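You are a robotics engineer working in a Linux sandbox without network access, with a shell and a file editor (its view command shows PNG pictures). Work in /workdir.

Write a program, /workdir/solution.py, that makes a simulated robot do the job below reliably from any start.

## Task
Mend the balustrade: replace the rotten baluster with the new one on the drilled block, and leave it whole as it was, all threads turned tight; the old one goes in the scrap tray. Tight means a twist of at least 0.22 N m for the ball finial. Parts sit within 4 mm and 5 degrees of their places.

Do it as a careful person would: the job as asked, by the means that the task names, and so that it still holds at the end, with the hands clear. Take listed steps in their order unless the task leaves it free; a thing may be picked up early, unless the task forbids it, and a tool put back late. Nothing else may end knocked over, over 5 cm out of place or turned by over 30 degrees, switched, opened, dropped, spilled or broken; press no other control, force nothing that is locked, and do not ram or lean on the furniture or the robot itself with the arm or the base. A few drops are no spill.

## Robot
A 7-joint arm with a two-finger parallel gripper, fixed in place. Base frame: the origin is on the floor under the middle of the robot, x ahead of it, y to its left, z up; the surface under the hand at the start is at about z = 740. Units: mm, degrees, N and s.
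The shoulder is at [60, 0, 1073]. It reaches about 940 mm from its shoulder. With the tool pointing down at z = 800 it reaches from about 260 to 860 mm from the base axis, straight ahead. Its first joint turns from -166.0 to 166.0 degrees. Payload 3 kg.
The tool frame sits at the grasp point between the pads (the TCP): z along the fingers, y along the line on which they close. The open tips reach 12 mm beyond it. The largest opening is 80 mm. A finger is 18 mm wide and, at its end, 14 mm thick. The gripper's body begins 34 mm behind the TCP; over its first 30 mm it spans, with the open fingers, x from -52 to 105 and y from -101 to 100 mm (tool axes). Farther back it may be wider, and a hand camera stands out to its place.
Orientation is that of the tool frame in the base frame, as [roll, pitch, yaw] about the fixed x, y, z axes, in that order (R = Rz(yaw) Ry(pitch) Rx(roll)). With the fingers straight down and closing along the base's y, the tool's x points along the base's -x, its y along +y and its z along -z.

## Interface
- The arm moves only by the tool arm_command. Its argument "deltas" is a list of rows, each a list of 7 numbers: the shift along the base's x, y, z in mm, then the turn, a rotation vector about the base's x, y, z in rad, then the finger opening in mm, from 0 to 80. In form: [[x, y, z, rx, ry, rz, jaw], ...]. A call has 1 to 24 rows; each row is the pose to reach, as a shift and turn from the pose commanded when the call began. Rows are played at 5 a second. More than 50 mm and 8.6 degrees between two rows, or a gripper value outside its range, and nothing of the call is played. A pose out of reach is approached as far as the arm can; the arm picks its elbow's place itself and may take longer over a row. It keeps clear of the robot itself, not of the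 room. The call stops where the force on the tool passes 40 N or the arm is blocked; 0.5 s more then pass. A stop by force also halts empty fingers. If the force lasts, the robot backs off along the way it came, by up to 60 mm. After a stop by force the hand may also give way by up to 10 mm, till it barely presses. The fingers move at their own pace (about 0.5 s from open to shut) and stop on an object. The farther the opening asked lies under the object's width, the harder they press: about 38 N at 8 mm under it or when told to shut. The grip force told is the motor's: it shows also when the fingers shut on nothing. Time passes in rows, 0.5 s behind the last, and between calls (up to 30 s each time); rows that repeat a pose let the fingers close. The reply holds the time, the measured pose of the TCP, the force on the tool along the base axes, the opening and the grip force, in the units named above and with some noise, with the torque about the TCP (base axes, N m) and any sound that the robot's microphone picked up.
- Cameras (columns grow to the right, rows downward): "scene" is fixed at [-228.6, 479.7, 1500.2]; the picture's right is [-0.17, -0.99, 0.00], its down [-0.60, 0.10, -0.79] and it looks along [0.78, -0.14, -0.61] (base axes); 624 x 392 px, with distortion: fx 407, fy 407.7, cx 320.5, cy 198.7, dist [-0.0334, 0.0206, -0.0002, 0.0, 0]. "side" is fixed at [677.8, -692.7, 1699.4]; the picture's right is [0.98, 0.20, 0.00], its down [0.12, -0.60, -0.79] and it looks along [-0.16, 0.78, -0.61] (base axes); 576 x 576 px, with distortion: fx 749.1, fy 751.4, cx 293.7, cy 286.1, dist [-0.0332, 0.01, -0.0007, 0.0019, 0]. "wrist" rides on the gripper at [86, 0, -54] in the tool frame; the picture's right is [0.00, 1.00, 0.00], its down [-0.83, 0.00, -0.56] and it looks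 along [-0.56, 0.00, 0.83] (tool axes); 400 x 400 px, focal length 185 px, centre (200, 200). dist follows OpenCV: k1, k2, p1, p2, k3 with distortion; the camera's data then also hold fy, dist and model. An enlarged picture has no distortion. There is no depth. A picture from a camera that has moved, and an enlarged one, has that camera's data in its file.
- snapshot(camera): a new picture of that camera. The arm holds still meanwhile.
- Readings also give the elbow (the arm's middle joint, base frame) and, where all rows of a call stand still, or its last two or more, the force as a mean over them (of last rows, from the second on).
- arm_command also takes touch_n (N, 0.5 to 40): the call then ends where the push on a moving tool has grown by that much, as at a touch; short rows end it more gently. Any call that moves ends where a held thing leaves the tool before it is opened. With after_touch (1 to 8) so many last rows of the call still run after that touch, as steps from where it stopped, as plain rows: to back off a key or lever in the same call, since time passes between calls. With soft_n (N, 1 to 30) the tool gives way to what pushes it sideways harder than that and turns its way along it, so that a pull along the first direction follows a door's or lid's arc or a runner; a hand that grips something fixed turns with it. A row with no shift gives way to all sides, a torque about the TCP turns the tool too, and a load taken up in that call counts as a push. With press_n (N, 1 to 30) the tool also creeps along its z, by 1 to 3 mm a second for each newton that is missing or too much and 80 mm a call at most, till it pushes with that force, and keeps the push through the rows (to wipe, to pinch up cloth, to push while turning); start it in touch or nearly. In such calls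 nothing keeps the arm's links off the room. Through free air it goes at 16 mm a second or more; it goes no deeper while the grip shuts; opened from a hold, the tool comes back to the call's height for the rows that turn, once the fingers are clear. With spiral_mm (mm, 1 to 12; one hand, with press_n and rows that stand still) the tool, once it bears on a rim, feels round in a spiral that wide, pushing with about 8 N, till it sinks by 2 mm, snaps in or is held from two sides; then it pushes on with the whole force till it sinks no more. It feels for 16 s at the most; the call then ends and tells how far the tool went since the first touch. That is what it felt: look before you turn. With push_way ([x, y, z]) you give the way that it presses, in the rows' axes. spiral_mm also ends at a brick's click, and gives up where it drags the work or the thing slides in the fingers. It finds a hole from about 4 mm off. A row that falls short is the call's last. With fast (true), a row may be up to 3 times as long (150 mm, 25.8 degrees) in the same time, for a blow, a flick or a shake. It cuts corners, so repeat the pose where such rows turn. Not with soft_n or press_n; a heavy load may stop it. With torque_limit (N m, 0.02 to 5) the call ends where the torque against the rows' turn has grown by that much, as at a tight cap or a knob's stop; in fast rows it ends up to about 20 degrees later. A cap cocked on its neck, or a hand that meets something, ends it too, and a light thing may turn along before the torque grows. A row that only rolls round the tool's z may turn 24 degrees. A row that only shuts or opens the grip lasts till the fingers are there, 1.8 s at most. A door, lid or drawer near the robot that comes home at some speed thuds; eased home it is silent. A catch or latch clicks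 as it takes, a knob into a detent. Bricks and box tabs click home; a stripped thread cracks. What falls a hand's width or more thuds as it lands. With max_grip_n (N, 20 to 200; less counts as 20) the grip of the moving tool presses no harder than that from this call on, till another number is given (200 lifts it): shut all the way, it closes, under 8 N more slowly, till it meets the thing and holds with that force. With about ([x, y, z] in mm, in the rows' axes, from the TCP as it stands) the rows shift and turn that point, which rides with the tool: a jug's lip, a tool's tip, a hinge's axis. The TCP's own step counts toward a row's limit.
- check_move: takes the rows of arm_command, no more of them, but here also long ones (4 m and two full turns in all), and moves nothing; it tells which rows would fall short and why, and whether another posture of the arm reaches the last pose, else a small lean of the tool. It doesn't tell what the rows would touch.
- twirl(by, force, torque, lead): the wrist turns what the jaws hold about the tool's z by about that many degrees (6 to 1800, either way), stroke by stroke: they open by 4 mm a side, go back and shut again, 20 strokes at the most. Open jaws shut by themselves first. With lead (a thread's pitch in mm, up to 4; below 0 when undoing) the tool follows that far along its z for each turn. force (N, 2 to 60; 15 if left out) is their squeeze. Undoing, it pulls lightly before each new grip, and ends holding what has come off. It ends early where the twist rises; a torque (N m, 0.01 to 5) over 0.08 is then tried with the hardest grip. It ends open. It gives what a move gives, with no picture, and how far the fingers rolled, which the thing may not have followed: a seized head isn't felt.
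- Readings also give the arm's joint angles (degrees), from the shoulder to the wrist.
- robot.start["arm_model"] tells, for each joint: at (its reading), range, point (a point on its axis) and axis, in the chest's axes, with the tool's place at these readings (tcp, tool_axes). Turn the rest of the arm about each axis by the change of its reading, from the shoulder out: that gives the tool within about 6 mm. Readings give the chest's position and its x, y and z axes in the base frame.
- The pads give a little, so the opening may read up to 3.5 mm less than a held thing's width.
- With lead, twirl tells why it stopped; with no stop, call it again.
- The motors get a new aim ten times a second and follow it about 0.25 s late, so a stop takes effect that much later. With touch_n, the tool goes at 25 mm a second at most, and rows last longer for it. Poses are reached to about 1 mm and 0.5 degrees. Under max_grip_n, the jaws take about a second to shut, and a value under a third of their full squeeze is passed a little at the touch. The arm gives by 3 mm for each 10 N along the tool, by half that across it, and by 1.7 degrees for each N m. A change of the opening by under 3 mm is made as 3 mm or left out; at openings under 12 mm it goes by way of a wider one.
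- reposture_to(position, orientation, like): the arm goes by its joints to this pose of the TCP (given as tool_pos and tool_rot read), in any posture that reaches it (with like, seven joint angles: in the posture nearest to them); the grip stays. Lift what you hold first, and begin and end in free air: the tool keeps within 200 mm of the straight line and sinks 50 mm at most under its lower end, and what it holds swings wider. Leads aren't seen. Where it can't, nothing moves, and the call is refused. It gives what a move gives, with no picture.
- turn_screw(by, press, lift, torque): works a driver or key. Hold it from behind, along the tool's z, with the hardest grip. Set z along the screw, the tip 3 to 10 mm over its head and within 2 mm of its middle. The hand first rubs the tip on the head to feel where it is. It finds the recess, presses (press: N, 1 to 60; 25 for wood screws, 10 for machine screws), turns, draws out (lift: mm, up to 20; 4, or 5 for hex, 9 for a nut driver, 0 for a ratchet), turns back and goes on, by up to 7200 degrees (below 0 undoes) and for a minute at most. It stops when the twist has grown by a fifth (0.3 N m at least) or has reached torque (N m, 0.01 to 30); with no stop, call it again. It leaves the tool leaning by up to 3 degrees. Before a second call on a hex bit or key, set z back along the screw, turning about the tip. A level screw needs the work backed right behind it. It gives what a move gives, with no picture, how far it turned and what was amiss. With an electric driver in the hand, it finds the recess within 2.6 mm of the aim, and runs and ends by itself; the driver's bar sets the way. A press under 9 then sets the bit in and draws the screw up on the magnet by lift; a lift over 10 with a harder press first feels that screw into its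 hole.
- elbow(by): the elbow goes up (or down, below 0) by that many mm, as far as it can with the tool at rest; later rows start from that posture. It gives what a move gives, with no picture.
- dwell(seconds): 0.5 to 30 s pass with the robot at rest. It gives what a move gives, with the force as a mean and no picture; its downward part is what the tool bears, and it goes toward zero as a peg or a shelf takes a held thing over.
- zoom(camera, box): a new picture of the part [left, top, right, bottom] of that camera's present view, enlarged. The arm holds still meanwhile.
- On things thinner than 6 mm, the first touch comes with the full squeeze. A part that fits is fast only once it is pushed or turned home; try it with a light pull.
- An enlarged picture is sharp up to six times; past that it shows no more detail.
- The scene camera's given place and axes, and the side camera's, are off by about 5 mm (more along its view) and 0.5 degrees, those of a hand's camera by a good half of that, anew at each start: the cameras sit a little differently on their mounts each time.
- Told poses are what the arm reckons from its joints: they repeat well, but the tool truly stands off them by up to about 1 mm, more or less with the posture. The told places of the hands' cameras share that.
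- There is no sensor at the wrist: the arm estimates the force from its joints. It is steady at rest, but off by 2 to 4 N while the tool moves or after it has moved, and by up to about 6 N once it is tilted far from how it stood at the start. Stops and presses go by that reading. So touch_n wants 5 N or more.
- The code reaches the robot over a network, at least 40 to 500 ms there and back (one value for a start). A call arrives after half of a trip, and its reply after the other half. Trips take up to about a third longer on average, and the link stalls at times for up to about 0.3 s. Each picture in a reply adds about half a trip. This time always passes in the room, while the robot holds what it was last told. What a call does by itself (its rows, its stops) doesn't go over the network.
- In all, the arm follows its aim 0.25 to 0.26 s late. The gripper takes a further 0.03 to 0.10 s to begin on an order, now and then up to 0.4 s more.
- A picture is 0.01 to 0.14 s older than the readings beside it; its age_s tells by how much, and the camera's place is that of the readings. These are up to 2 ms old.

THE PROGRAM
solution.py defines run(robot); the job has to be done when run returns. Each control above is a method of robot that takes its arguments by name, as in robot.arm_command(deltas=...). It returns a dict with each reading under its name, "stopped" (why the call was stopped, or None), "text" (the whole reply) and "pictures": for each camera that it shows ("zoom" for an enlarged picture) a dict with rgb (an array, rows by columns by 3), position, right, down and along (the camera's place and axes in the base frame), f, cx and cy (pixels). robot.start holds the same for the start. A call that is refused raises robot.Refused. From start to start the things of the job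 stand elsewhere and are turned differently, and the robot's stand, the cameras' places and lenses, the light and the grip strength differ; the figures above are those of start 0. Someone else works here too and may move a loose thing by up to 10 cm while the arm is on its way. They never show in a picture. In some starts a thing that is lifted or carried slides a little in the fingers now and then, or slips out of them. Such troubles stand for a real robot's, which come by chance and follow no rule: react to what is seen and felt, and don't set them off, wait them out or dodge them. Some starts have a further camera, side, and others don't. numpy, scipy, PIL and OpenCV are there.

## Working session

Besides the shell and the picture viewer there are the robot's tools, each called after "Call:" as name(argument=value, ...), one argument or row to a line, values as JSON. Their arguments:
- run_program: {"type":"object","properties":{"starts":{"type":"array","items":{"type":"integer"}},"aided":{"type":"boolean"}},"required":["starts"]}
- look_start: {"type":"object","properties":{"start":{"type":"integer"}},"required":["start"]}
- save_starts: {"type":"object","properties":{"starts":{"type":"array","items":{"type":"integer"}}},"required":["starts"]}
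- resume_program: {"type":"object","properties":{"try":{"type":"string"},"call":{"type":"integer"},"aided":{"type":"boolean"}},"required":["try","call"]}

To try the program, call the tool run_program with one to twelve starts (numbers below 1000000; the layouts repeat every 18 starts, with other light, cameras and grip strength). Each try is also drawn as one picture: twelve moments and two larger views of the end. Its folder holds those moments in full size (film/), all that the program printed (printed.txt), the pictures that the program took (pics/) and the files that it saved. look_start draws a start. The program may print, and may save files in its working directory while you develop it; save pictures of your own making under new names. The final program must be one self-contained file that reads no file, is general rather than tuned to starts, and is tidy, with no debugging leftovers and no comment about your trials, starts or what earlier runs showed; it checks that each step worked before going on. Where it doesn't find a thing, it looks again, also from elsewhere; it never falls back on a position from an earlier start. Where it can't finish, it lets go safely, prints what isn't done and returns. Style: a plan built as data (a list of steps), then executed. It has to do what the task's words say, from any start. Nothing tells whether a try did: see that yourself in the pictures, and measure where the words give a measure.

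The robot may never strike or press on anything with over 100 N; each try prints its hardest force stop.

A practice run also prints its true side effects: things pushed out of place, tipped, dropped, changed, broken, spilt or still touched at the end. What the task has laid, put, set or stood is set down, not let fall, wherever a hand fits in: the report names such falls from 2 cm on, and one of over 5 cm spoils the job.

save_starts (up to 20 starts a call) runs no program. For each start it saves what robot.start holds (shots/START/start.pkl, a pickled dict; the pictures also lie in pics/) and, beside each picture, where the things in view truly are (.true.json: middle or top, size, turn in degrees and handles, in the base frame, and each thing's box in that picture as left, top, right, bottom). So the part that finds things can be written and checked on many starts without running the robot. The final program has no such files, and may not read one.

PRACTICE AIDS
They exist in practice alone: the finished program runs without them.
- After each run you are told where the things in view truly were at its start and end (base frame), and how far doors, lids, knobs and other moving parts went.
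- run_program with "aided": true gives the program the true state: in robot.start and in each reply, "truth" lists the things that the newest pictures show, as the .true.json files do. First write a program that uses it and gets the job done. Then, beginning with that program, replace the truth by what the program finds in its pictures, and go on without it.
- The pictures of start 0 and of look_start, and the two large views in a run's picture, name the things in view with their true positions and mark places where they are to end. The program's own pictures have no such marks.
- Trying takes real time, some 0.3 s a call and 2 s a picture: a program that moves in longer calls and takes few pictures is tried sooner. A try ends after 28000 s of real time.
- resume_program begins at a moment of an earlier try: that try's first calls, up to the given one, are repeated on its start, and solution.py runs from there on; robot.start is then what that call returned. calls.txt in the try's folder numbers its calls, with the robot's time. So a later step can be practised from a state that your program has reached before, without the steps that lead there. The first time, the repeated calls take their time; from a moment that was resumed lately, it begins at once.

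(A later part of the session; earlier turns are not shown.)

View /workdir/dev/sc0.png

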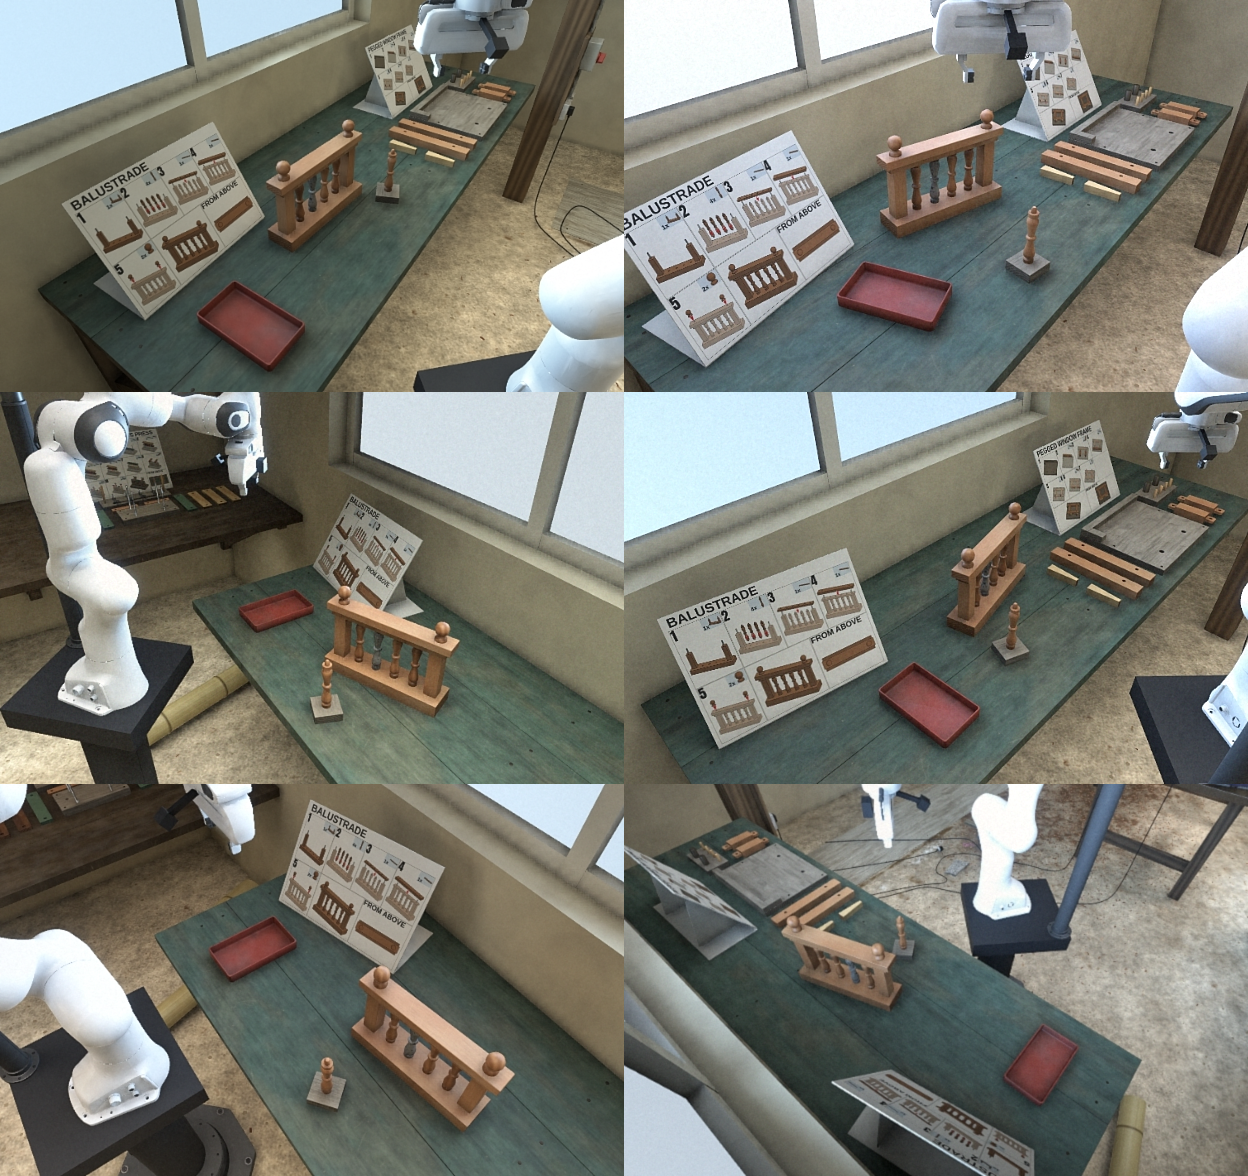

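View /workdir/dev/sc1.png

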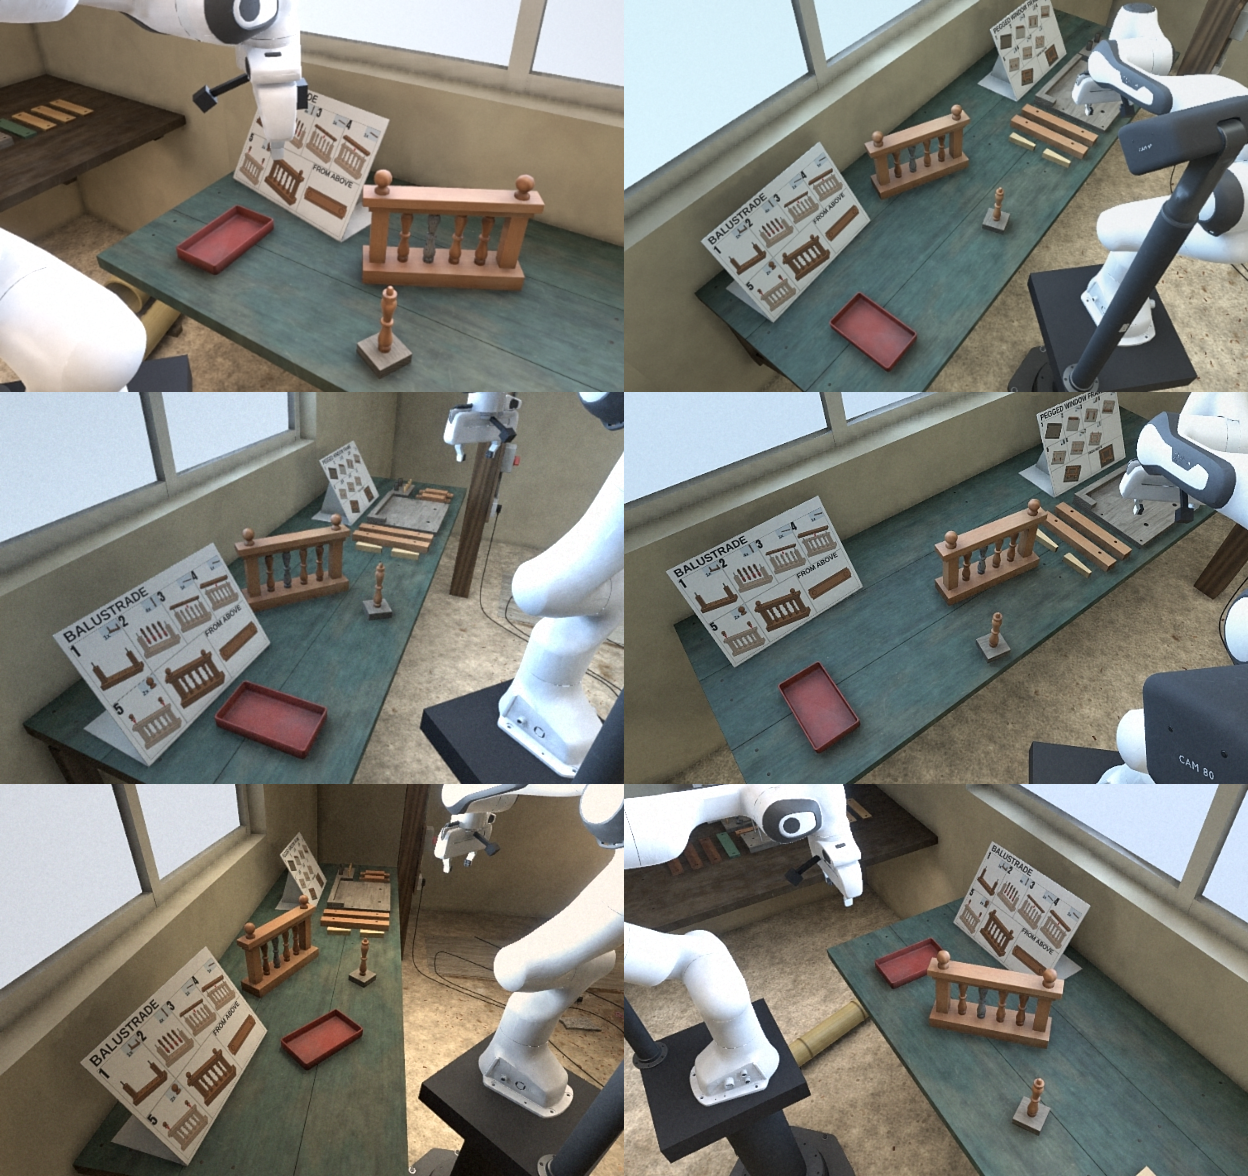

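View /workdir/dev/sc2.png

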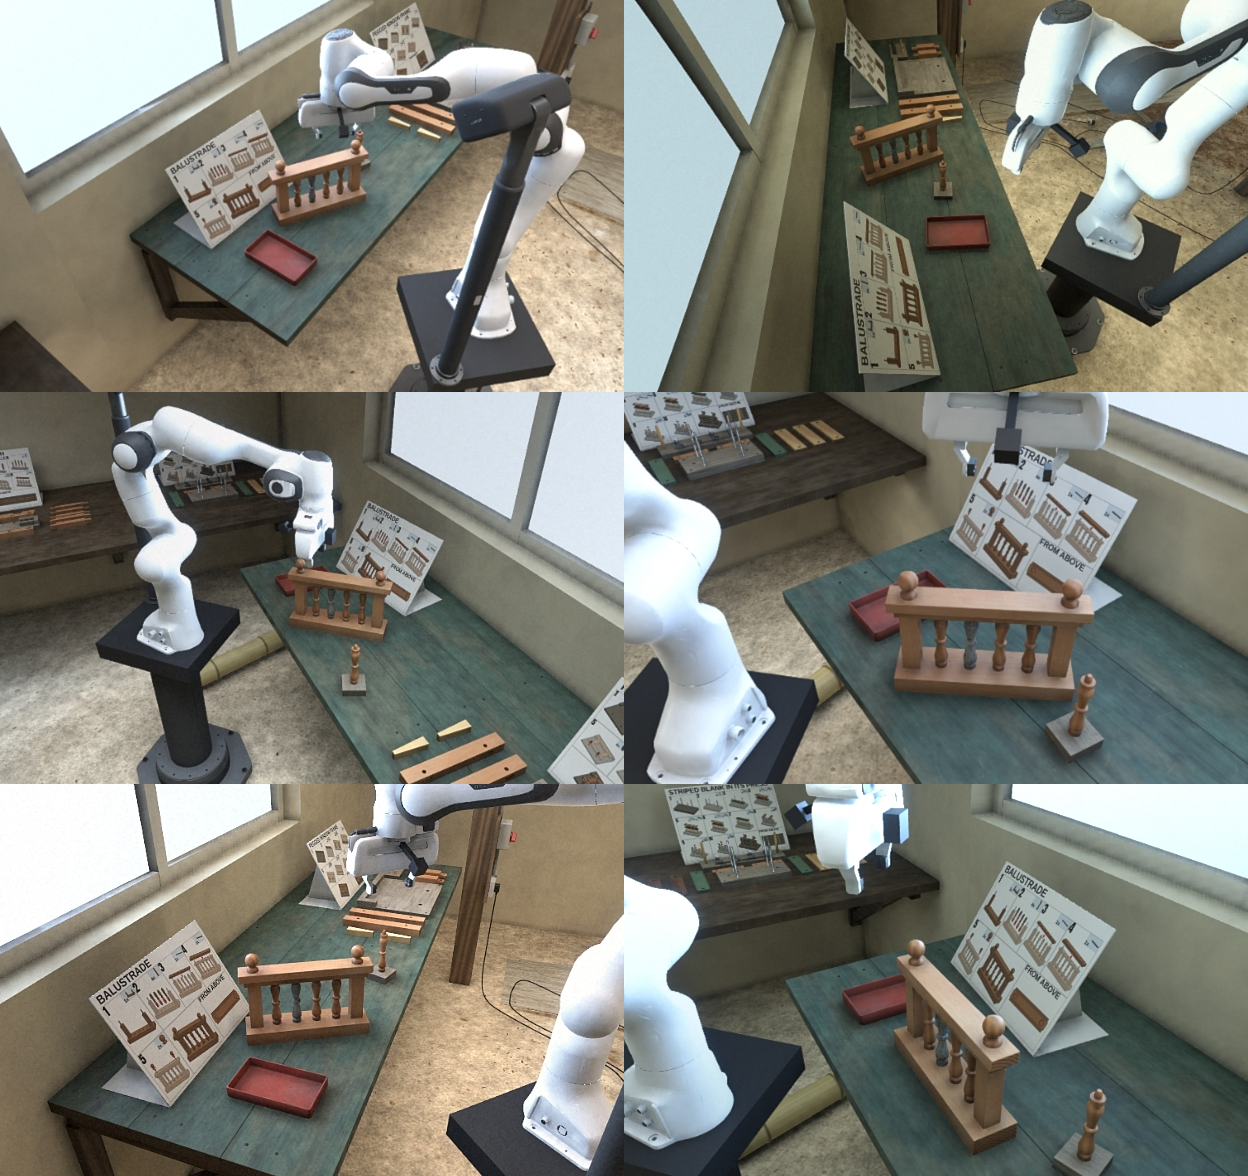

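```bash
cd /workdir; cat > solution.py <<'E'
import numpy as np
def run(robot):
    print(robot.start.keys())
    print(robot.start['truth'])
    print([m for m in dir(robot) if not m.startswith('_')])
    r=robot.zoom(camera='scene', box=[0,120,240,360])
    print({k:(v if k!='rgb' else v.shape) for k,v in r['pictures']['zoom'].items()})
    r=robot.zoom(camera='scene', box=[240,100,390,250])
    r=robot.zoom(camera='scene', box=[360,190,450,280])
    r=robot.zoom(camera='wrist', box=[100,100,300,300])
    print({k:(v if k!='rgb' else v.shape) for k,v in r['pictures']['zoom'].items()})
    print(r['text'])
    r=robot.arm_command(deltas=[[0,0,10,0,0,0,80]])
    print(r['text']); print(r.keys(), r['pictures'].keys())
    r=robot.check_move(deltas=[[440,-70,-270,0,0,0,80]])
    print(r)
    r=robot.dwell(seconds=0.5)
    print(r)
E
```

```text
(no output)
```

Call:
run_program(
  starts=[1],
  aided=true,
)

```text
start 1: the program ran to its end; ended at 4 s after 7 calls; force stops 0; side effects: none; picture: runs/002_start1/film.png
truly, at the start (base frame, mm): balustrade sill middle [782.0, 310.0, 846.0], turned -61.0 degrees; baluster middle [743.0, 381.0, 841.0], turned -61.0 degrees; baluster middle [522.0, 147.0, 829.0], turned -54.0 degrees; baluster middle [796.0, 287.0, 841.0], turned -61.0 degrees; baluster middle [822.0, 239.0, 841.0], turned -61.0 degrees; drilled rail middle [782.0, 310.0, 913.0], turned -61.0 degrees; handrail middle [782.0, 310.0, 931.0], turned -61.0 degrees; ball finial middle [716.0, 428.0, 965.0], turned -61.0 degrees; ball finial middle [848.0, 192.0, 965.0], turned -61.0 degrees; rotten baluster middle [769.0, 334.0, 841.0], turned -61.0 degrees; scrap tray top [452.0, 442.0, 744.0], turned -26.0 degrees
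truly, at the end (base frame, mm): balustrade sill middle [782.0, 310.0, 846.0], turned -61.0 degrees; baluster middle [743.0, 381.0, 841.0], turned -61.0 degrees; baluster middle [522.0, 147.0, 829.0], turned -54.0 degrees; baluster middle [796.0, 287.0, 841.0], turned -61.0 degrees; baluster middle [822.0, 239.0, 841.0], turned -61.0 degrees; drilled rail middle [782.0, 310.0, 913.0], turned -61.0 degrees; handrail middle [782.0, 310.0, 931.0], turned -61.0 degrees; ball finial middle [716.0, 428.0, 965.0], turned -61.0 degrees; ball finial middle [848.0, 192.0, 965.0], turned -61.0 degrees; rotten baluster middle [769.0, 334.0, 841.0], turned -61.0 degrees; scrap tray top [452.0, 442.0, 744.0], turned -26.0 degrees
 {'name': 'scrap tray', 'top': [452.0, 442.0, 744.0], 'size': [104.0, 194.0], 'yaw': -26.0}], 'pictures': {}}
{'stopped': None, 'text': 'clock: 3.5\ntool_pos: [407.6, 262.9, 1241.0]\ntool_rot: [-180.0, 0.0, -180.0]\nft_force: [-0.5, 0.0, -2.2]\nmean force: [-0.5, 0.02, -2.17]\ntorque: [-0.03, -0.01, -0.07]\ngripper_width: 80.1\ngripper_force: 0.0\njoint angles: [32.5, -22.0, 3.7, 116.6, 1.4, 85.4, 35.8]\nelbow: [22.1, -18.1, 1397.0]\nchest position: [0.2, -0.0, 1073.1]\nchest axes: [[1.0, 0.0, 0.0], [0.0, 1.0, 0.0], [0.0, 0.0, 1.0]]', 'clock': 3.5, 'tool_pos': [407.6, 262.9, 1241.0], 'tool_rot': [-180.0, 0.0, -180.0], 'ft_force': [-0.5, 0.0, -2.2], 'mean force': [-0.5, 0.02, -2.17], 'torque': [-0.03, -0.01, -0.07], 'gripper_width': 80.1, 'gripper_force': 0.0, 'joint angles': [32.5, -22.0, 3.7, 116.6, 1.4, 85.4, 35.8], 'elbow': [22.1, -18.1, 1397.0], 'chest position': [0.2, -0.0, 1073.1], 'chest axes': [[1.0, 0.0, 0.0], [0.0, 1.0, 0.0], [0.0, 0.0, 1.0]], 'truth': [{'name': 'balustrade sill', 'centre': [782.0, 310.0, 846.0], 'size': [330.0, 85.0, 211.0], 'yaw':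 -61.0, 'tilt': 0, 'foot_top_z': [740.0, 951.0]}, {'name': 'baluster', 'centre': [743.0, 381.0, 841.0], 'size': [26.0, 26.0, 155.0], 'yaw': -61.0, 'tilt': 0, 'foot_top_z': [763.0, 918.0]}, {'name': 'baluster', 'centre': [522.0, 147.0, 829.0], 'size': [26.0, 26.0, 155.0], 'yaw': -54.0, 'tilt': 0, 'foot_top_z': [751.0, 906.0]}, {'name': 'baluster', 'centre': [796.0, 287.0, 841.0], 'size': [26.0, 26.0, 155.0], 'yaw': -61.0, 'tilt': 0, 'foot_top_z': [763.0, 918.0]}, {'name': 'baluster', 'centre': [822.0, 239.0, 841.0], 'size': [26.0, 26.0, 155.0], 'yaw': -61.0, 'tilt': 0, 'foot_top_z': [763.0, 918.0]}, {'name': 'drilled rail', 'centre': [782.0, 310.0, 913.0], 'size': [320.0, 38.0, 14.0], 'yaw': -61.0, 'tilt': 0, 'foot_top_z': [906.0, 920.0]}, {'name': 'handrail', 'centre': [782.0, 310.0, 931.0], 'size': [345.0, 50.0, 22.0], 'yaw': -61.0, 'tilt': 0, 'foot_top_z': [920.0, 942.0]}, {'name': 'ball finial', 'centre': [716.0, 428.0, 965.0], 'size': [34.0, 34.0, 46.0], 'yaw': -61.0, 'tilt': 0, 'foot_top_z': [942.0, 987.0]}, {'name': 'ball finial', 'centre': [848.0, 192.0, 965.0], 'size': [34.0, 34.0, 46.0], 'yaw': -61.0, 'tilt': 0, 'foot_top_z': [942.0, 987.0]}, {'name': 'rotten baluster', 'centre': [769.0, 334.0, 841.0], 'size': [26.0, 26.0, 155.0], 'yaw': -61.0, 'tilt': 0, 'foot_top_z': [763.0, 918.0]}, {'name': 'scrap tray', 'top': [452.0, 442.0, 744.0], 'size': [104.0, 194.0], 'yaw': -26.0}], 'pictures': {}}
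```

```bash
cd /workdir; ls -R runs/002_start1; cut -c1-700 runs/002_start1/printed.txt; cat runs/002_start1/calls.txt
```

```text
runs/002_start1:
calls.txt
film
film.png
pics
printed.txt
solution.py

runs/002_start1/film:
00_0s.png
01_0s.png
02_0s.png
03_0s.png
04_0s.png
05_0s.png
06_4s.png
07_4s.png
08_4s.png
09_4s.png
10_4s.png
11_4s.png

runs/002_start1/pics:
000_scene.json
000_scene.png
000_side.json
000_side.png
000_wrist.json
000_wrist.png
001_zoom.json
001_zoom.png
002_zoom.json
002_zoom.png
003_zoom.json
003_zoom.png
004_zoom.json
004_zoom.png
dict_keys(['stopped', 'text', 'clock', 'tool_pos', 'tool_rot', 'ft_force', 'torque', 'gripper_width', 'gripper_force', 'joint angles', 'elbow', 'chest position', 'chest axes', 'truth', 'pictures', 'arm_model'])
[{'name': 'balustrade sill', 'centre': [782.0, 310.0, 846.0], 'size': [330.0, 85.0, 211.0], 'yaw': -61.0, 'tilt': 0, 'foot_top_z': [740.0, 951.0]}, {'name': 'baluster', 'centre': [743.0, 381.0, 841.0], 'size': [26.0, 26.0, 155.0], 'yaw': -61.0, 'tilt': 0, 'foot_top_z': [763.0, 918.0]}, {'name': 'baluster', 'centre': [522.0, 147.0, 829.0], 'size': [26.0, 26.0, 155.0], 'yaw': -54.0, 'tilt': 0, 'foot_top_z': [751.0, 906.0]}, {'name': 'baluster', 'centre': [796.0, 287.0, 841.0], 'size': [26.0, 26.0, 155.0], 'yaw': -61.0, 'tilt': 0, 'foot_top_z': [763.0, 918.0]}, {'name': 'baluster', 'centre': [822.0, 239.0, 841.0], 'size': [26.0, 26.0, 155.0], 'yaw': -61.0, 'tilt': 0, 'foot_top_z': [763.0, 918.0
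['Refused', 'start']
{'position': array([-337.1,  419.4, 1478. ]), 'right': array([-0.0954, -0.9954,  0.    ]), 'down': array([-0.5273,  0.0505, -0.8482]), 'along': array([ 0.8443, -0.0809, -0.5297]), 'f': 817.6, 'cx': 521.0, 'cy': 127.1, 'age_s': 0.034, 'rgb': (388, 624, 3)}
{'position': array([ 320.8,  262. , 1284.8]), 'right': array([2.e-04, 1.e+00, 4.e-04]), 'down': array([ 8.271e-01, -3.000e-04,  5.620e-01]), 'along': array([ 5.620e-01,  2.000e-04, -8.271e-01]), 'f': 370.5, 'cx': 200.0, 'cy': 200.0, 'age_s': 0.019, 'rgb': (400, 400, 3)}
2.00 times; it has an f, cx and cy of its own
clock: 2.1
tool_pos: [407.6, 262.9, 1240.9]
tool_rot: [-180.0, 0.0, -180.0]
ft_force: [-0.5, 0.0, -2.2]
torque: [-0.03, -0.01, -0.07]
gripper_width: 80.1
gripper_force: 0.1
joint angles: [32.5, -22.0, 3.7, 116.6, 1.4, 85.4, 35.8]
elbow: [22.1, -18.1, 1397.0]
joints allow a turn about the tool's z of: [90.0, -300.0]
chest position: [0.2, -0.0, 1073.1]
chest axes: [[1.0, 0.0, 0.0], [0.0, 1.0, 0.0], [0.0, 0.0, 1.0]]
dict_keys(['stopped', 'text', 'clock', 'tool_pos', 'tool_rot', 'ft_force', 'torque', 'gripper_width', 'gripper_force', 'joint angles', 'elbow', "joints allow a turn about the tool's z of", 'chest position', 'chest axes', 'truth', 'pictures']) dict_keys([])
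{'stopped': None, 'text': 'would fall short: row 1 (row 1: the arm is stretched; short by 15.0 mm and 0.0 degrees; no clear posture reaches the last pose from here; it does with the tool turned by [21.0, -21.0, 0.0] degrees about the base axes)', 'would fall short': 'row 1 (row 1: the arm is stretched; short by 15.0 mm and 0.0 degrees; no clear posture reaches the last pose from here; it does with the tool turned by [21.0, -21.0, 0.0] degrees about the base axes)', 'truth': [{'name': 'balustrade sill', 'centre': [782.0, 310.0, 846.0], 'size': [330.0, 85.0, 211.0], 'yaw': -61.0, 'tilt': 0, 'foot_top_z': [740.0, 951.0]}, {'name': 'baluster', 'centre': [743.0, 381.0, 841.0], 'size': [26.0, 26.0
{'stopped': None, 'text': 'clock: 3.5\ntool_pos: [407.6, 262.9, 1241.0]\ntool_rot: [-180.0, 0.0, -180.0]\nft_force: [-0.5, 0.0, -2.2]\nmean force: [-0.5, 0.02, -2.17]\ntorque: [-0.03, -0.01, -0.07]\ngripper_width: 80.1\ngripper_force: 0.0\njoint angles: [32.5, -22.0, 3.7, 116.6, 1.4, 85.4, 35.8]\nelbow: [22.1, -18.1, 1397.0]\nchest position: [0.2, -0.0, 1073.1]\nchest axes: [[1.0, 0.0, 0.0], [0.0, 1.0, 0.0], [0.0, 0.0, 1.0]]', 'clock': 3.5, 'tool_pos': [407.6, 262.9, 1241.0], 'tool_rot': [-180.0, 0.0, -180.0], 'ft_force': [-0.5, 0.0, -2.2], 'mean force': [-0.5, 0.02, -2.17], 'torque': [-0.03, -0.01, -0.07], 'gripper_width': 80.1, 'gripper_force': 0.0, 'joint angles': [32.5, -22.0, 3.7, 116.6
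1 0.1 s zoom
2 0.5 s zoom
3 0.8 s zoom
4 1.1 s zoom
5 2.1 s arm_command
6 2.3 s check_move
7 3.5 s dwell
```

View /workdir/runs/002_start1/pics/001_zoom.png

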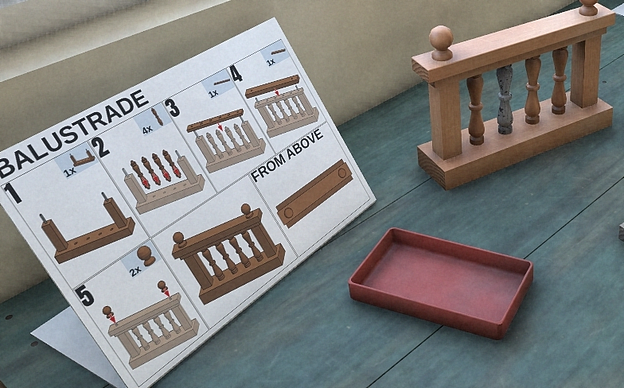

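View /workdir/runs/002_start1/pics/002_zoom.png

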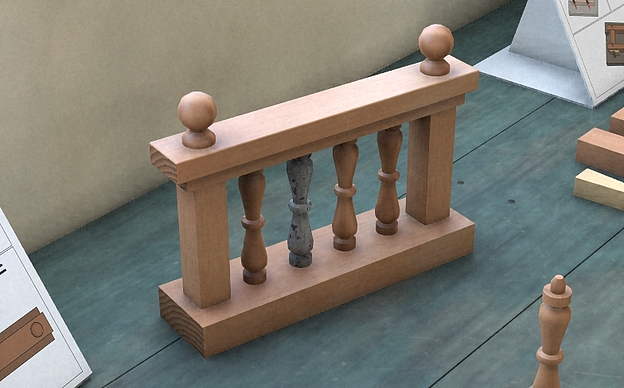

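View /workdir/runs/002_start1/pics/003_zoom.png

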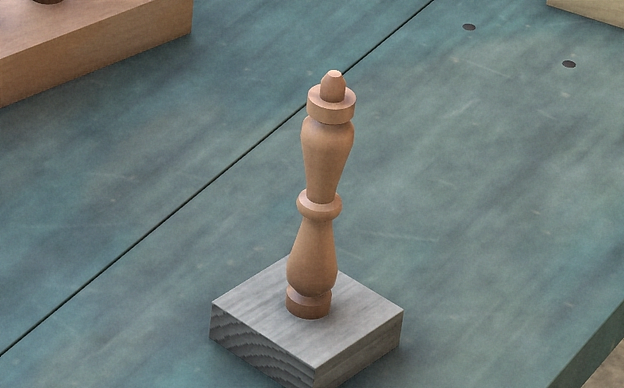

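```bash
cd /workdir; cat > dev/base.py <<'E'
import numpy as np, math, pickle, cv2
from scipy.spatial.transform import Rotation as Rot
R0=np.diag([-1.,1.,-1.])
SH=np.array([60.,0.,1073.])
def rz(d): return Rot.from_euler('z',d,degrees=True).as_matrix()
def ori(yaw,lean=(0,0)): return Rot.from_rotvec(np.radians([lean[0],lean[1],0])).as_matrix()@rz(yaw)@R0
def az(p): return math.degrees(math.atan2(p[1],p[0]-60))
def wrap(a,c=0,per=360): return (a-c+per/2)%per-per/2+c
class Arm:
    def __init__(s,robot):
        s.r=robot; s.take(robot.start); s.jaw=robot.start['gripper_width']; s.log=[]
    def take(s,r):
        if 'tool_pos' in r:
            s.last=r; s.p=np.array(r['tool_pos'],float); s.R=Rot.from_euler('xyz',r['tool_rot'],degrees=True).as_matrix()
            s.F=np.array(r['ft_force']); s.T=np.array(r['torque']); s.w=r['gripper_width']; s.q=r['joint angles']
        if 'truth' in r: s.truth=r['truth']
        return r
    def state(s):
        z=s.R[:,2]; ax=np.cross([0,0,-1],z); n=np.linalg.norm(ax)
        rv=ax/n*math.atan2(n,-z[2]) if n>1e-9 else np.zeros(3)
        M=Rot.from_rotvec(-rv).as_matrix()@s.R@R0
        return wrap(math.degrees(math.atan2(M[1,0],M[0,0])),az(s.p)-s.q[6]),np.degrees(rv[:2])
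    def rows(s,poses,**kw):
        d=[list(map(float,p-s.p))+list(map(float,Rot.from_matrix(R@s.R.T).as_rotvec()))+[float(j)] for p,R,j in poses]
        s.jaw=poses[-1][2]
        return s.take(s.r.arm_command(deltas=d,**kw))
    def go(s,p,yaw=None,lean=None,jaw=None,step=40,astep=8,**kw):
        y0,l0=s.state(); p0=s.p.copy(); p=np.array(p,float)
        yaw=y0 if yaw is None else yaw; lean=l0 if lean is None else np.array(lean,float); jaw=s.jaw if jaw is None else jaw
        n=max(1,math.ceil(np.linalg.norm(p-p0)/step),math.ceil(math.hypot(yaw-y0,np.linalg.norm(lean-l0))/astep))
        P=[(p0+(p-p0)*t,ori(y0+(yaw-y0)*t,l0+(lean-l0)*t),jaw) for t in np.arange(1,n+1)/n]
        for i in range(0,n,24):
            r=s.rows(P[i:i+24],**kw)
            if r['stopped']: print('stopped',r['stopped']); break
        return r
    def grip(s,jaw,n=1,**kw):
        s.jaw=jaw
        return s.take(s.r.arm_command(deltas=[[0,0,0,0,0,0,jaw]]*n,**kw))
    def rel(s,d,n=1,**kw):
        return s.take(s.r.arm_command(deltas=[[float(x*(i+1)/n) for x in d]+[0,0,0,s.jaw] for i in range(n)],**kw))
    def show(s,tag='',*names):
        print(tag,'t',s.last['clock'],'p',s.p,'ypl',np.round(s.state()[0],1),np.round(s.state()[1],1),'F',s.F,'T',s.T,'w',s.w,s.last['gripper_force'],s.last['stopped'],s.last.get('sound',''))
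        for t in getattr(s,'truth',[]):
            if t['name'] in names: print('     ',t['name'],t.get('centre'),t['yaw'],t.get('tilt'))
    def things(s,name): return [t for t in s.truth if t['name']==name]
E
cat > dev/e1.py <<'E'
def extra(r): return [l for l in r['text'].split('\n') if not l.startswith(('tool_','chest','elbow','joint','ft_','torque:','gripper','clock'))]
def run(robot):
    A=Arm(robot)
    f=A.things('ball finial')[0]; c=np.array(f['centre']); c[2]=970
    sill=A.things('balustrade sill')[0]
    yaw=az(c)
    A.go(c+[0,0,100],yaw,(0,0),80); A.show('above')
    robot.snapshot(camera='wrist')
    A.go(c+[0,0,30],yaw,(0,0),60); A.show('above')
    robot.snapshot(camera='wrist')
    A.go(c,yaw,(0,0),50); A.show('at')
    robot.snapshot(camera='wrist')
    A.grip(26,2); A.show('grip','ball finial')
    for k in range(3):
        r=A.take(robot.arm_command(deltas=[[0,0,0,0,0,math.radians(3*(i+1)),26] for i in range(1)])); A.show('turn','ball finial'); print(extra(r))
    for k in range(8):
        r=A.take(robot.twirl(by=-180,force=20,lead=-1.5)); A.show('twirl','ball finial'); print(extra(r))
        if A.w<35: break
    A.rel([0,0,30],3); A.show('lift','ball finial')
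    robot.snapshot(camera='wrist')
    robot.zoom(camera='wrist',box=[130,130,270,270])
    robot.snapshot(camera='scene')
E
cat dev/base.py dev/e1.py > solution.py
```

```text
(no output)
```

Call:
run_program(
  starts=[17],
  aided=true,
)

```text
start 17: the program ran to its end; ended at 160 s after 22 calls; force stops 0; side effects: grille finial is still touched; picture: runs/003_start17/film.png
truly, at the start (base frame, mm): balustrade sill middle [491.0, 188.0, 846.0], turned -47.0 degrees; baluster middle [435.0, 248.0, 841.0], turned -47.0 degrees; baluster middle [747.0, 67.0, 829.0], turned -26.0 degrees; baluster middle [509.0, 169.0, 841.0], turned -47.0 degrees; baluster middle [546.0, 129.0, 841.0], turned -47.0 degrees; drilled rail middle [491.0, 188.0, 913.0], turned -47.0 degrees; handrail middle [491.0, 188.0, 931.0], turned -47.0 degrees; ball finial middle [398.0, 287.0, 965.0], turned -47.0 degrees; ball finial middle [583.0, 90.0, 965.0], turned -47.0 degrees; rotten baluster middle [472.0, 208.0, 841.0], turned -47.0 degrees; scrap tray top [289.0, 430.0, 744.0], turned -45.0 degrees
truly, at the end (base frame, mm): balustrade sill middle [482.0, 198.0, 860.0], turned -47.0 degrees; baluster middle [426.0, 257.0, 863.0], turned -47.0 degrees; baluster middle [747.0, 67.0, 829.0], turned -26.0 degrees; baluster middle [500.0, 179.0, 853.0], turned -47.0 degrees; baluster middle [537.0, 140.0, 848.0], turned -47.0 degrees; drilled rail middle [486.0, 194.0, 927.0], turned -47.0 degrees; handrail middle [487.0, 193.0, 945.0], turned -47.0 degrees; ball finial middle [398.0, 288.0, 996.0], turned -37.0 degrees; ball finial middle [582.0, 93.0, 966.0], turned -47.0 degrees; rotten baluster middle [463.0, 218.0, 858.0], turned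 -47.0 degrees; scrap tray top [289.0, 430.0, 744.0], turned -45.0 degrees; scrap tray middle [289.0, 430.0, 755.0], turned -45.0 degrees; leaflet middle [582.0, 536.0, 873.0], turned -52.0 degrees
583.0, 90.0, 965.0] -47.0 0
[]
twirl t 18.8 p [398.3 287.9 970.9] ypl 230.1 [ 0.1 -0.1] F [0.7 0.8 0.5] T [-0.03 -0.01  0.11] w 51.0 0.1 None 
      ball finial [398.0, 287.0, 965.0] 143.0 0
      ball finial [583.0, 90.0, 965.0] -47.0 0
['mean force: [0.64, 0.76, 0.57]', 'fingers rolled: -180.0', 'strokes: 2']
twirl t 38.7 p [397.3 286.8 971.4] ypl 230.0 [-0.2  0.1] F [ 1.7  2.3 -2.4] T [-0.13  0.21  0.01] w 51.3 0.1 None 
      ball finial [398.0, 287.0, 966.0] -37.0 0
      ball finial [583.0, 90.0, 965.0] -47.0 0
['mean force: [1.7, 2.3, -2.41]', 'fingers rolled: -180.0', 'strokes: 2']
twirl t 58.6 p [398.1 287.8 972.3] ypl 229.9 [-0.1  0.1] F [1.1 0.7 0.9] T [-0.04  0.04  0.12] w 51.0 0.1 None 
      ball finial [398.0, 287.0, 967.0] 143.0 0
      ball finial [583.0, 90.0, 965.0] -47.0 0
['mean force: [1.04, 0.62, 0.95]', 'fingers rolled: -180.0', 'strokes: 2']
twirl t 78.5 p [397.1 286.9 973. ] ypl 230.0 [0. 0.] F [1.7 2.5 0.3] T [-0.24  0.18  0.02] w 51.0 0.0 None 
      ball finial [398.0, 287.0, 967.0] -37.0 0
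      ball finial [583.0, 90.0, 965.0] -47.0 0
['mean force: [1.73, 2.44, 0.27]', 'fingers rolled: -180.0', 'strokes: 2']
twirl t 98.5 p [398.1 288.  973.4] ypl 230.2 [-0.2  0.1] F [0.1 2.5 0.7] T [-0.3   0.02  0.13] w 51.0 0.1 None 
      ball finial [398.0, 287.0, 968.0] 143.0 0
      ball finial [582.0, 90.0, 965.0] -47.0 0
['mean force: [0.0, 2.55, 0.73]', 'fingers rolled: -180.0', 'strokes: 2']
twirl t 118.4 p [397.3 286.9 974. ] ypl 230.2 [-0.3  0.1] F [0.7 2.2 0. ] T [-0.2   0.01  0.04] w 51.0 0.0 None 
      ball finial [398.0, 287.0, 968.0] -37.0 0
      ball finial [582.0, 90.0, 965.0] -47.0 0
['mean force: [0.71, 2.25, -0.03]', 'fingers rolled: -180.0', 'strokes: 2']
twirl t 138.3 p [398.3 288.1 975. ] ypl 230.1 [-0.2  0.2] F [-0.6  0.9 -0.3] T [-0.05 -0.06  0.  ] w 51.0 0.1 None 
      ball finial [398.0, 287.0, 969.0] 143.0 0
      ball finial [582.0, 90.0, 965.0] -47.0 0
['mean force: [-0.58, 0.97, -0.28]', 'fingers rolled: -180.0', 'strokes: 2']
twirl t 158.2 p [397.  286.5 975.6] ypl 230.1 [0. 0.] F [1.3 1.1 1.3] T [-0.06  0.08 -0.07] w 51.0 0.1 None 
      ball finial [398.0, 287.0, 970.0] -37.0 0
      ball finial [583.0, 90.0, 965.0] -47.0 0
['mean force: [1.32, 1.0, 1.26]', 'fingers rolled: -180.0', 'strokes: 2']
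lift t 159.9 p [ 396.8  286.5 1005.6] ypl 230.0 [0.1 0.2] F [  1.2   0.  -11.5] T [0.15 0.33 0.04] w 32.7 42.7 None 
      ball finial [397.0, 288.0, 996.0] -37.0 5
      ball finial [582.0, 93.0, 966.0] -47.0 5
```

```bash
cd /workdir; d=$(ls -d runs/* | tail -1); echo $d; cat $d/printed.txt; ls $d/pics
```

```text
runs/003_start17
above t 1.9 p [ 397.3  287.3 1070.1] ypl 40.2 [0.1 0.1] F [ 0.6  1.3 -0.3] T [-0.12 -0.04  0.08] w 79.9 0.1 None 
above t 3.1 p [399.1 286.4 999.8] ypl 40.1 [ 0.1 -0. ] F [1.4 0.3 2.7] T [0.07 0.   0.06] w 59.9 0.0 None 
at t 4.6 p [397.4 286.7 969.9] ypl 40.6 [ 0.1 -0. ] F [-0.1  1.1  1.7] T [-0.1   0.    0.09] w 50.0 0.1 None 
grip t 6.0 p [397.2 286.7 970.2] ypl 40.6 [-0.3 -0.1] F [-0.6  0.8  1.5] T [-0.37 -0.24 -0.14] w 33.2 43.8 None 
      ball finial [398.0, 287.0, 965.0] -47.0 0
      ball finial [583.0, 90.0, 965.0] -47.0 0
turn t 6.9 p [397.3 286.7 970.2] ypl 43.3 [-0.4 -0.1] F [-1.8  1.3  3.7] T [-0.37 -0.19  0.  ] w 33.2 42.8 None 
      ball finial [398.0, 287.0, 965.0] -44.0 0
      ball finial [583.0, 90.0, 965.0] -47.0 0
[]
turn t 7.7 p [397.4 286.8 970.3] ypl 46.6 [-0.3 -0. ] F [-3.   0.1  2.7] T [-0.31 -0.19 -0.03] w 33.2 43.9 None 
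      ball finial [398.0, 287.0, 965.0] -41.0 0
      ball finial [583.0, 90.0, 965.0] -47.0 0
[]
turn t 8.5 p [397.3 286.7 970.3] ypl 49.7 [-0.2 -0.1] F [1.4 0.1 3.5] T [-0.34 -0.06 -0.1 ] w 33.2 42.8 None 
      ball finial [398.0, 287.0, 965.0] -38.0 0
      ball finial [583.0, 90.0, 965.0] -47.0 0
[]
twirl t 18.8 p [398.3 287.9 970.9] ypl 230.1 [ 0.1 -0.1] F [0.7 0.8 0.5] T [-0.03 -0.01  0.11] w 51.0 0.1 None 
      ball finial [398.0, 287.0, 965.0] 143.0 0
      ball finial [583.0, 90.0, 965.0] -47.0 0
['mean force: [0.64, 0.76, 0.57]', 'fingers rolled: -180.0', 'strokes: 2']
twirl t 38.7 p [397.3 286.8 971.4] ypl 230.0 [-0.2  0.1] F [ 1.7  2.3 -2.4] T [-0.13  0.21  0.01] w 51.3 0.1 None 
      ball finial [398.0, 287.0, 966.0] -37.0 0
      ball finial [583.0, 90.0, 965.0] -47.0 0
['mean force: [1.7, 2.3, -2.41]', 'fingers rolled: -180.0', 'strokes: 2']
twirl t 58.6 p [398.1 287.8 972.3] ypl 229.9 [-0.1  0.1] F [1.1 0.7 0.9] T [-0.04  0.04  0.12] w 51.0 0.1 None 
      ball finial [398.0, 287.0, 967.0] 143.0 0
      ball finial [583.0, 90.0, 965.0] -47.0 0
['mean force: [1.04, 0.62, 0.95]', 'fingers rolled: -180.0', 'strokes: 2']
twirl t 78.5 p [397.1 286.9 973. ] ypl 230.0 [0. 0.] F [1.7 2.5 0.3] T [-0.24  0.18  0.02] w 51.0 0.0 None 
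      ball finial [398.0, 287.0, 967.0] -37.0 0
      ball finial [583.0, 90.0, 965.0] -47.0 0
['mean force: [1.73, 2.44, 0.27]', 'fingers rolled: -180.0', 'strokes: 2']
twirl t 98.5 p [398.1 288.  973.4] ypl 230.2 [-0.2  0.1] F [0.1 2.5 0.7] T [-0.3   0.02  0.13] w 51.0 0.1 None 
      ball finial [398.0, 287.0, 968.0] 143.0 0
      ball finial [582.0, 90.0, 965.0] -47.0 0
['mean force: [0.0, 2.55, 0.73]', 'fingers rolled: -180.0', 'strokes: 2']
twirl t 118.4 p [397.3 286.9 974. ] ypl 230.2 [-0.3  0.1] F [0.7 2.2 0. ] T [-0.2   0.01  0.04] w 51.0 0.0 None 
      ball finial [398.0, 287.0, 968.0] -37.0 0
      ball finial [582.0, 90.0, 965.0] -47.0 0
['mean force: [0.71, 2.25, -0.03]', 'fingers rolled: -180.0', 'strokes: 2']
twirl t 138.3 p [398.3 288.1 975. ] ypl 230.1 [-0.2  0.2] F [-0.6  0.9 -0.3] T [-0.05 -0.06  0.  ] w 51.0 0.1 None 
      ball finial [398.0, 287.0, 969.0] 143.0 0
      ball finial [582.0, 90.0, 965.0] -47.0 0
['mean force: [-0.58, 0.97, -0.28]', 'fingers rolled: -180.0', 'strokes: 2']
twirl t 158.2 p [397.  286.5 975.6] ypl 230.1 [0. 0.] F [1.3 1.1 1.3] T [-0.06  0.08 -0.07] w 51.0 0.1 None 
      ball finial [398.0, 287.0, 970.0] -37.0 0
      ball finial [583.0, 90.0, 965.0] -47.0 0
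['mean force: [1.32, 1.0, 1.26]', 'fingers rolled: -180.0', 'strokes: 2']
lift t 159.9 p [ 396.8  286.5 1005.6] ypl 230.0 [0.1 0.2] F [  1.2   0.  -11.5] T [0.15 0.33 0.04] w 32.7 42.7 None 
      ball finial [397.0, 288.0, 996.0] -37.0 5
      ball finial [582.0, 93.0, 966.0] -47.0 5
000_scene.json
000_scene.png
000_side.json
000_side.png
000_wrist.json
000_wrist.png
002_wrist.json
002_wrist.png
004_wrist.json
004_wrist.png
006_wrist.json
006_wrist.png
029_wrist.json
029_wrist.png
030_zoom.json
030_zoom.png
031_scene.json
031_scene.png
```

```bash
cd /workdir; cat > dev/mont.py <<'E'
import sys,cv2,numpy as np
# usage: mont.py out cols size files...
out=sys.argv[1]; cols=int(sys.argv[2]); sz=int(sys.argv[3]); fs=sys.argv[4:]
ims=[]
for f in fs:
    im=cv2.imread(f); k=sz/max(im.shape[:2]); im=cv2.resize(im,None,fx=k,fy=k,interpolation=cv2.INTER_AREA if k<1 else cv2.INTER_CUBIC)
    cv2.putText(im,f.split('/')[-1][:-4],(3,12),0,0.45,(0,255,255),1); ims.append(im)
h=max(i.shape[0] for i in ims); w=max(i.shape[1] for i in ims)
rows=(len(ims)+cols-1)//cols; M=np.zeros((rows*h,cols*w,3),np.uint8)
for i,im in enumerate(ims): M[i//cols*h:i//cols*h+im.shape[0],i%cols*w:i%cols*w+im.shape[1]]=im
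cv2.imwrite(out,M)
E
d=runs/003_start17/pics; python3 dev/mont.py dev/m.png 3 400 $d/000_wrist.png $d/002_wrist.png $d/004_wrist.png $d/006_wrist.png $d/029_wrist.png $d/030_zoom.png; cat runs/003_start17/calls.txt | tr '\n' ';'
```

```text
1 1.9 s arm_command;2 2.0 s snapshot;3 3.1 s arm_command;4 3.2 s snapshot;5 4.6 s arm_command;6 4.8 s snapshot;7 6.0 s arm_command;8 6.9 s arm_command;9 7.7 s arm_command;10 8.5 s arm_command;11 18.8 s twirl;12 38.7 s twirl;13 58.6 s twirl;14 78.5 s twirl;15 98.5 s twirl;16 118.4 s twirl;17 138.3 s twirl;18 158.2 s twirl;19 159.9 s arm_command;20 160.1 s snapshot;21 160.2 s zoom;22 160.4 s snapshot;
```

View /workdir/dev/m.png

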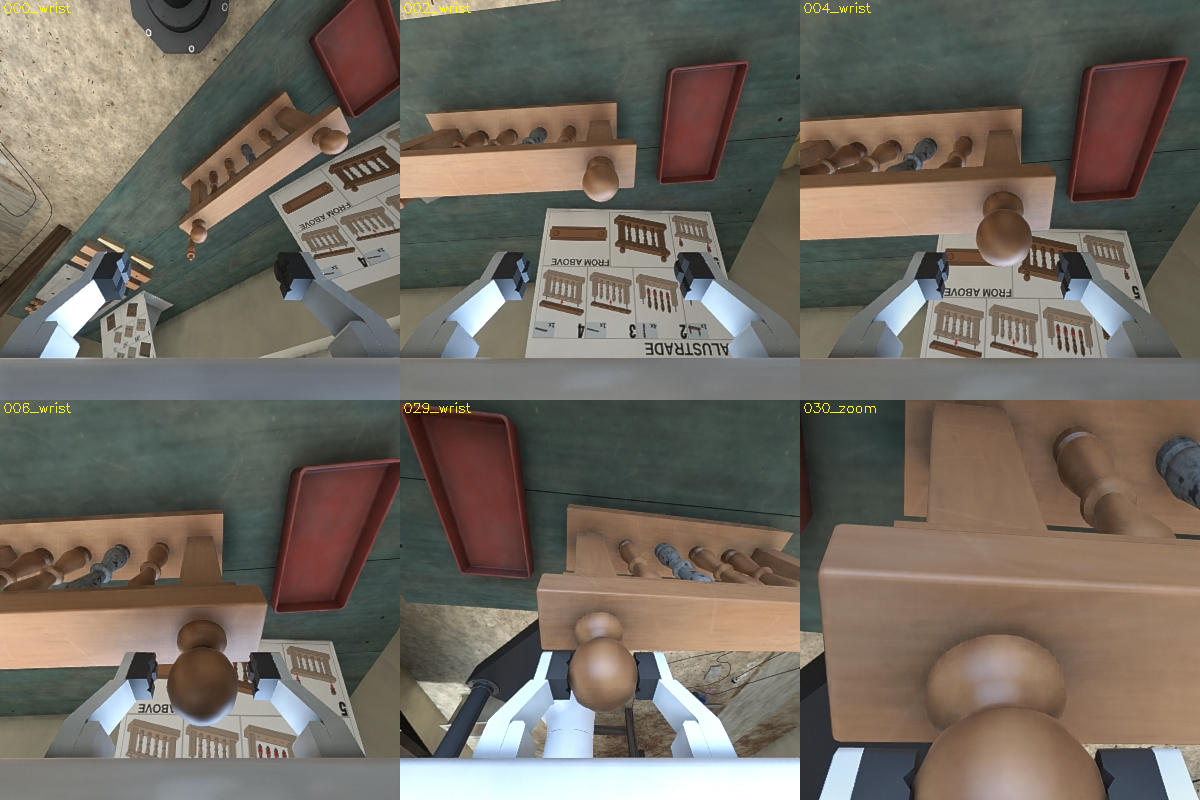

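```bash
cd /workdir; cat > dev/e2.py <<'E'
def extra(r): return [l for l in r['text'].split('\n') if not l.startswith(('tool_','chest','elbow','joint','ft_','torque:','gripper','clock','mean'))]
def run(robot):
    A=Arm(robot)
    c=np.array([397.5,287,975.])
    y0=az(c)-100
    A.go(c,y0,(0,0),50,astep=22)
    def fin(): 
        t=[t for t in A.things('ball finial') if t['centre'][0]<500][0]; return t['centre'],t['yaw'],t['tilt']
    tot=1450
    for k in range(8):
        A.go(c,y0,(0,0),50,astep=22)
        A.grip(26,1)
        for j in range(3):
            r=A.take(robot.arm_command(deltas=[[0,0,1.25*90/360*(i+1)/4,0,0,math.radians(22.5*(i+1)),26] for i in range(4)])); tot+=90
            print(tot,r['clock'],A.p,A.F,A.T[2],fin(),extra(r))
        c[2]+=1.25*270/360
        z0=A.p[2];f0=A.F[2]
        A.rel([0,0,2],2); print('  pull',A.p[2]-z0,A.F[2]-f0,fin())
        if fin()[0][2]>=975: break
        A.rel([0,0,-2],1)
        A.grip(50,1)
    A.rel([0,0,10],3); print(fin(),A.F)
    A.rel([0,0,20],3); print(fin(),A.F)
    robot.snapshot(camera='wrist')
    robot.zoom(camera='wrist',box=[130,130,270,270])
E
cat dev/base.py dev/e2.py > solution.py
```

```text
(no output)
```

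Call:
resume_program(
  try="003_start17",
  call=18,
  aided=true,
)

```text
start 17: the program ran to its end; ended at 208 s after 35 calls; force stops 0; side effects: grille finial is still touched; picture: runs/004_start17/film.png
truly, at the start (base frame, mm): balustrade sill middle [491.0, 188.0, 846.0], turned -47.0 degrees; baluster middle [435.0, 248.0, 841.0], turned -47.0 degrees; baluster middle [747.0, 67.0, 829.0], turned -26.0 degrees; baluster middle [509.0, 169.0, 841.0], turned -47.0 degrees; baluster middle [546.0, 129.0, 841.0], turned -47.0 degrees; drilled rail middle [491.0, 188.0, 913.0], turned -47.0 degrees; handrail middle [491.0, 188.0, 931.0], turned -47.0 degrees; ball finial middle [398.0, 287.0, 965.0], turned -47.0 degrees; ball finial middle [583.0, 90.0, 965.0], turned -47.0 degrees; rotten baluster middle [472.0, 208.0, 841.0], turned -47.0 degrees; scrap tray top [289.0, 430.0, 744.0], turned -45.0 degrees
truly, at the end (base frame, mm): balustrade sill middle [490.0, 189.0, 846.0], turned -47.0 degrees; baluster middle [435.0, 248.0, 841.0], turned -47.0 degrees; baluster middle [747.0, 67.0, 829.0], turned -26.0 degrees; baluster middle [509.0, 169.0, 841.0], turned -47.0 degrees; baluster middle [546.0, 130.0, 841.0], turned -47.0 degrees; drilled rail middle [490.0, 189.0, 913.0], turned -47.0 degrees; handrail middle [490.0, 189.0, 931.0], turned -47.0 degrees; ball finial middle [398.0, 287.0, 1005.0], turned -38.0 degrees; ball finial middle [583.0, 90.0, 965.0], turned -47.0 degrees; rotten baluster middle [472.0, 209.0, 841.0], turned -47.0 degrees; scrap tray top [289.0, 430.0, 744.0], turned -45.0 degrees; scrap tray middle [289.0, 430.0, 755.0], turned -45.0 degrees; leaflet middle [582.0, 536.0, 873.0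], turned -52.0 degrees
1540 165.5 [397.6 286.9 975.6] [ 1.5 -0.3  1.1] 0.06 ([398.0, 287.0, 970.0], 53.0, 0) []
1630 166.9 [398.4 287.1 975.8] [ 1.8 -2.1  1.3] 0.06 ([398.0, 287.0, 970.0], 143.0, 0) []
1720 168.4 [398.1 287.9 976. ] [0.5 0.3 3.6] 0.04 ([398.0, 287.0, 971.0], -127.0, 0) []
  pull 0.10000000000002274 -7.9 ([398.0, 287.0, 971.0], -127.0, 0)
1810 177.7 [398.1 287.5 977.3] [ 0.4  2.8 -0.7] 0.03 ([398.0, 287.0, 971.0], -37.0, 0) []
1900 179.1 [397.5 287.7 977.6] [-1.4  2.7  0.7] -0.08 ([398.0, 287.0, 971.0], 53.0, 0) []
1990 180.5 [397.3 287.2 977.9] [-1.3  0.4  0.6] -0.05 ([398.0, 287.0, 972.0], 143.0, 0) []
  pull 0.0 -6.199999999999999 ([398.0, 288.0, 972.0], 143.0, 0)
2080 189.3 [397.5 287.7 977.4] [4.7 2.7 0.7] 0.14 ([398.0, 288.0, 972.0], -126.0, 0) []
2170 190.7 [397.4 287.5 977.6] [ 1.   1.9 -2.3] -0.03 ([398.0, 288.0, 972.0], -37.0, 0) []
2260 192.1 [397.8 287.5 977.8] [5.  1.9 0.8] 0.01 ([398.0, 288.0, 972.0], 54.0, 0) []
  pull 1.400000000000091 -2.5 ([398.0, 288.0, 974.0], 53.0, 0)
2350 201.2 [398.  287.7 977.8] [3.4 3.  0.1] 0.02 ([398.0, 287.0, 972.0], 143.0, 0) []
2440 202.6 [397.9 287.8 977.8] [ 0.4  1.1 -0.5] -0.07 ([398.0, 287.0, 972.0], -127.0, 0) []
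2530 204.1 [397.8 287.1 978.7] [-0.6  1.8 -0.1] 0.09 ([399.0, 287.0, 973.0], -37.0, 0) []
  pull 1.599999999999909 -0.5 ([398.0, 287.0, 975.0], -38.0, 0)
([398.0, 287.0, 985.0], -38.0, 0) [ 0.7  0.8 -1. ]
([398.0, 287.0, 1006.0], -38.0, 0) [0.  0.5 0.1]
```

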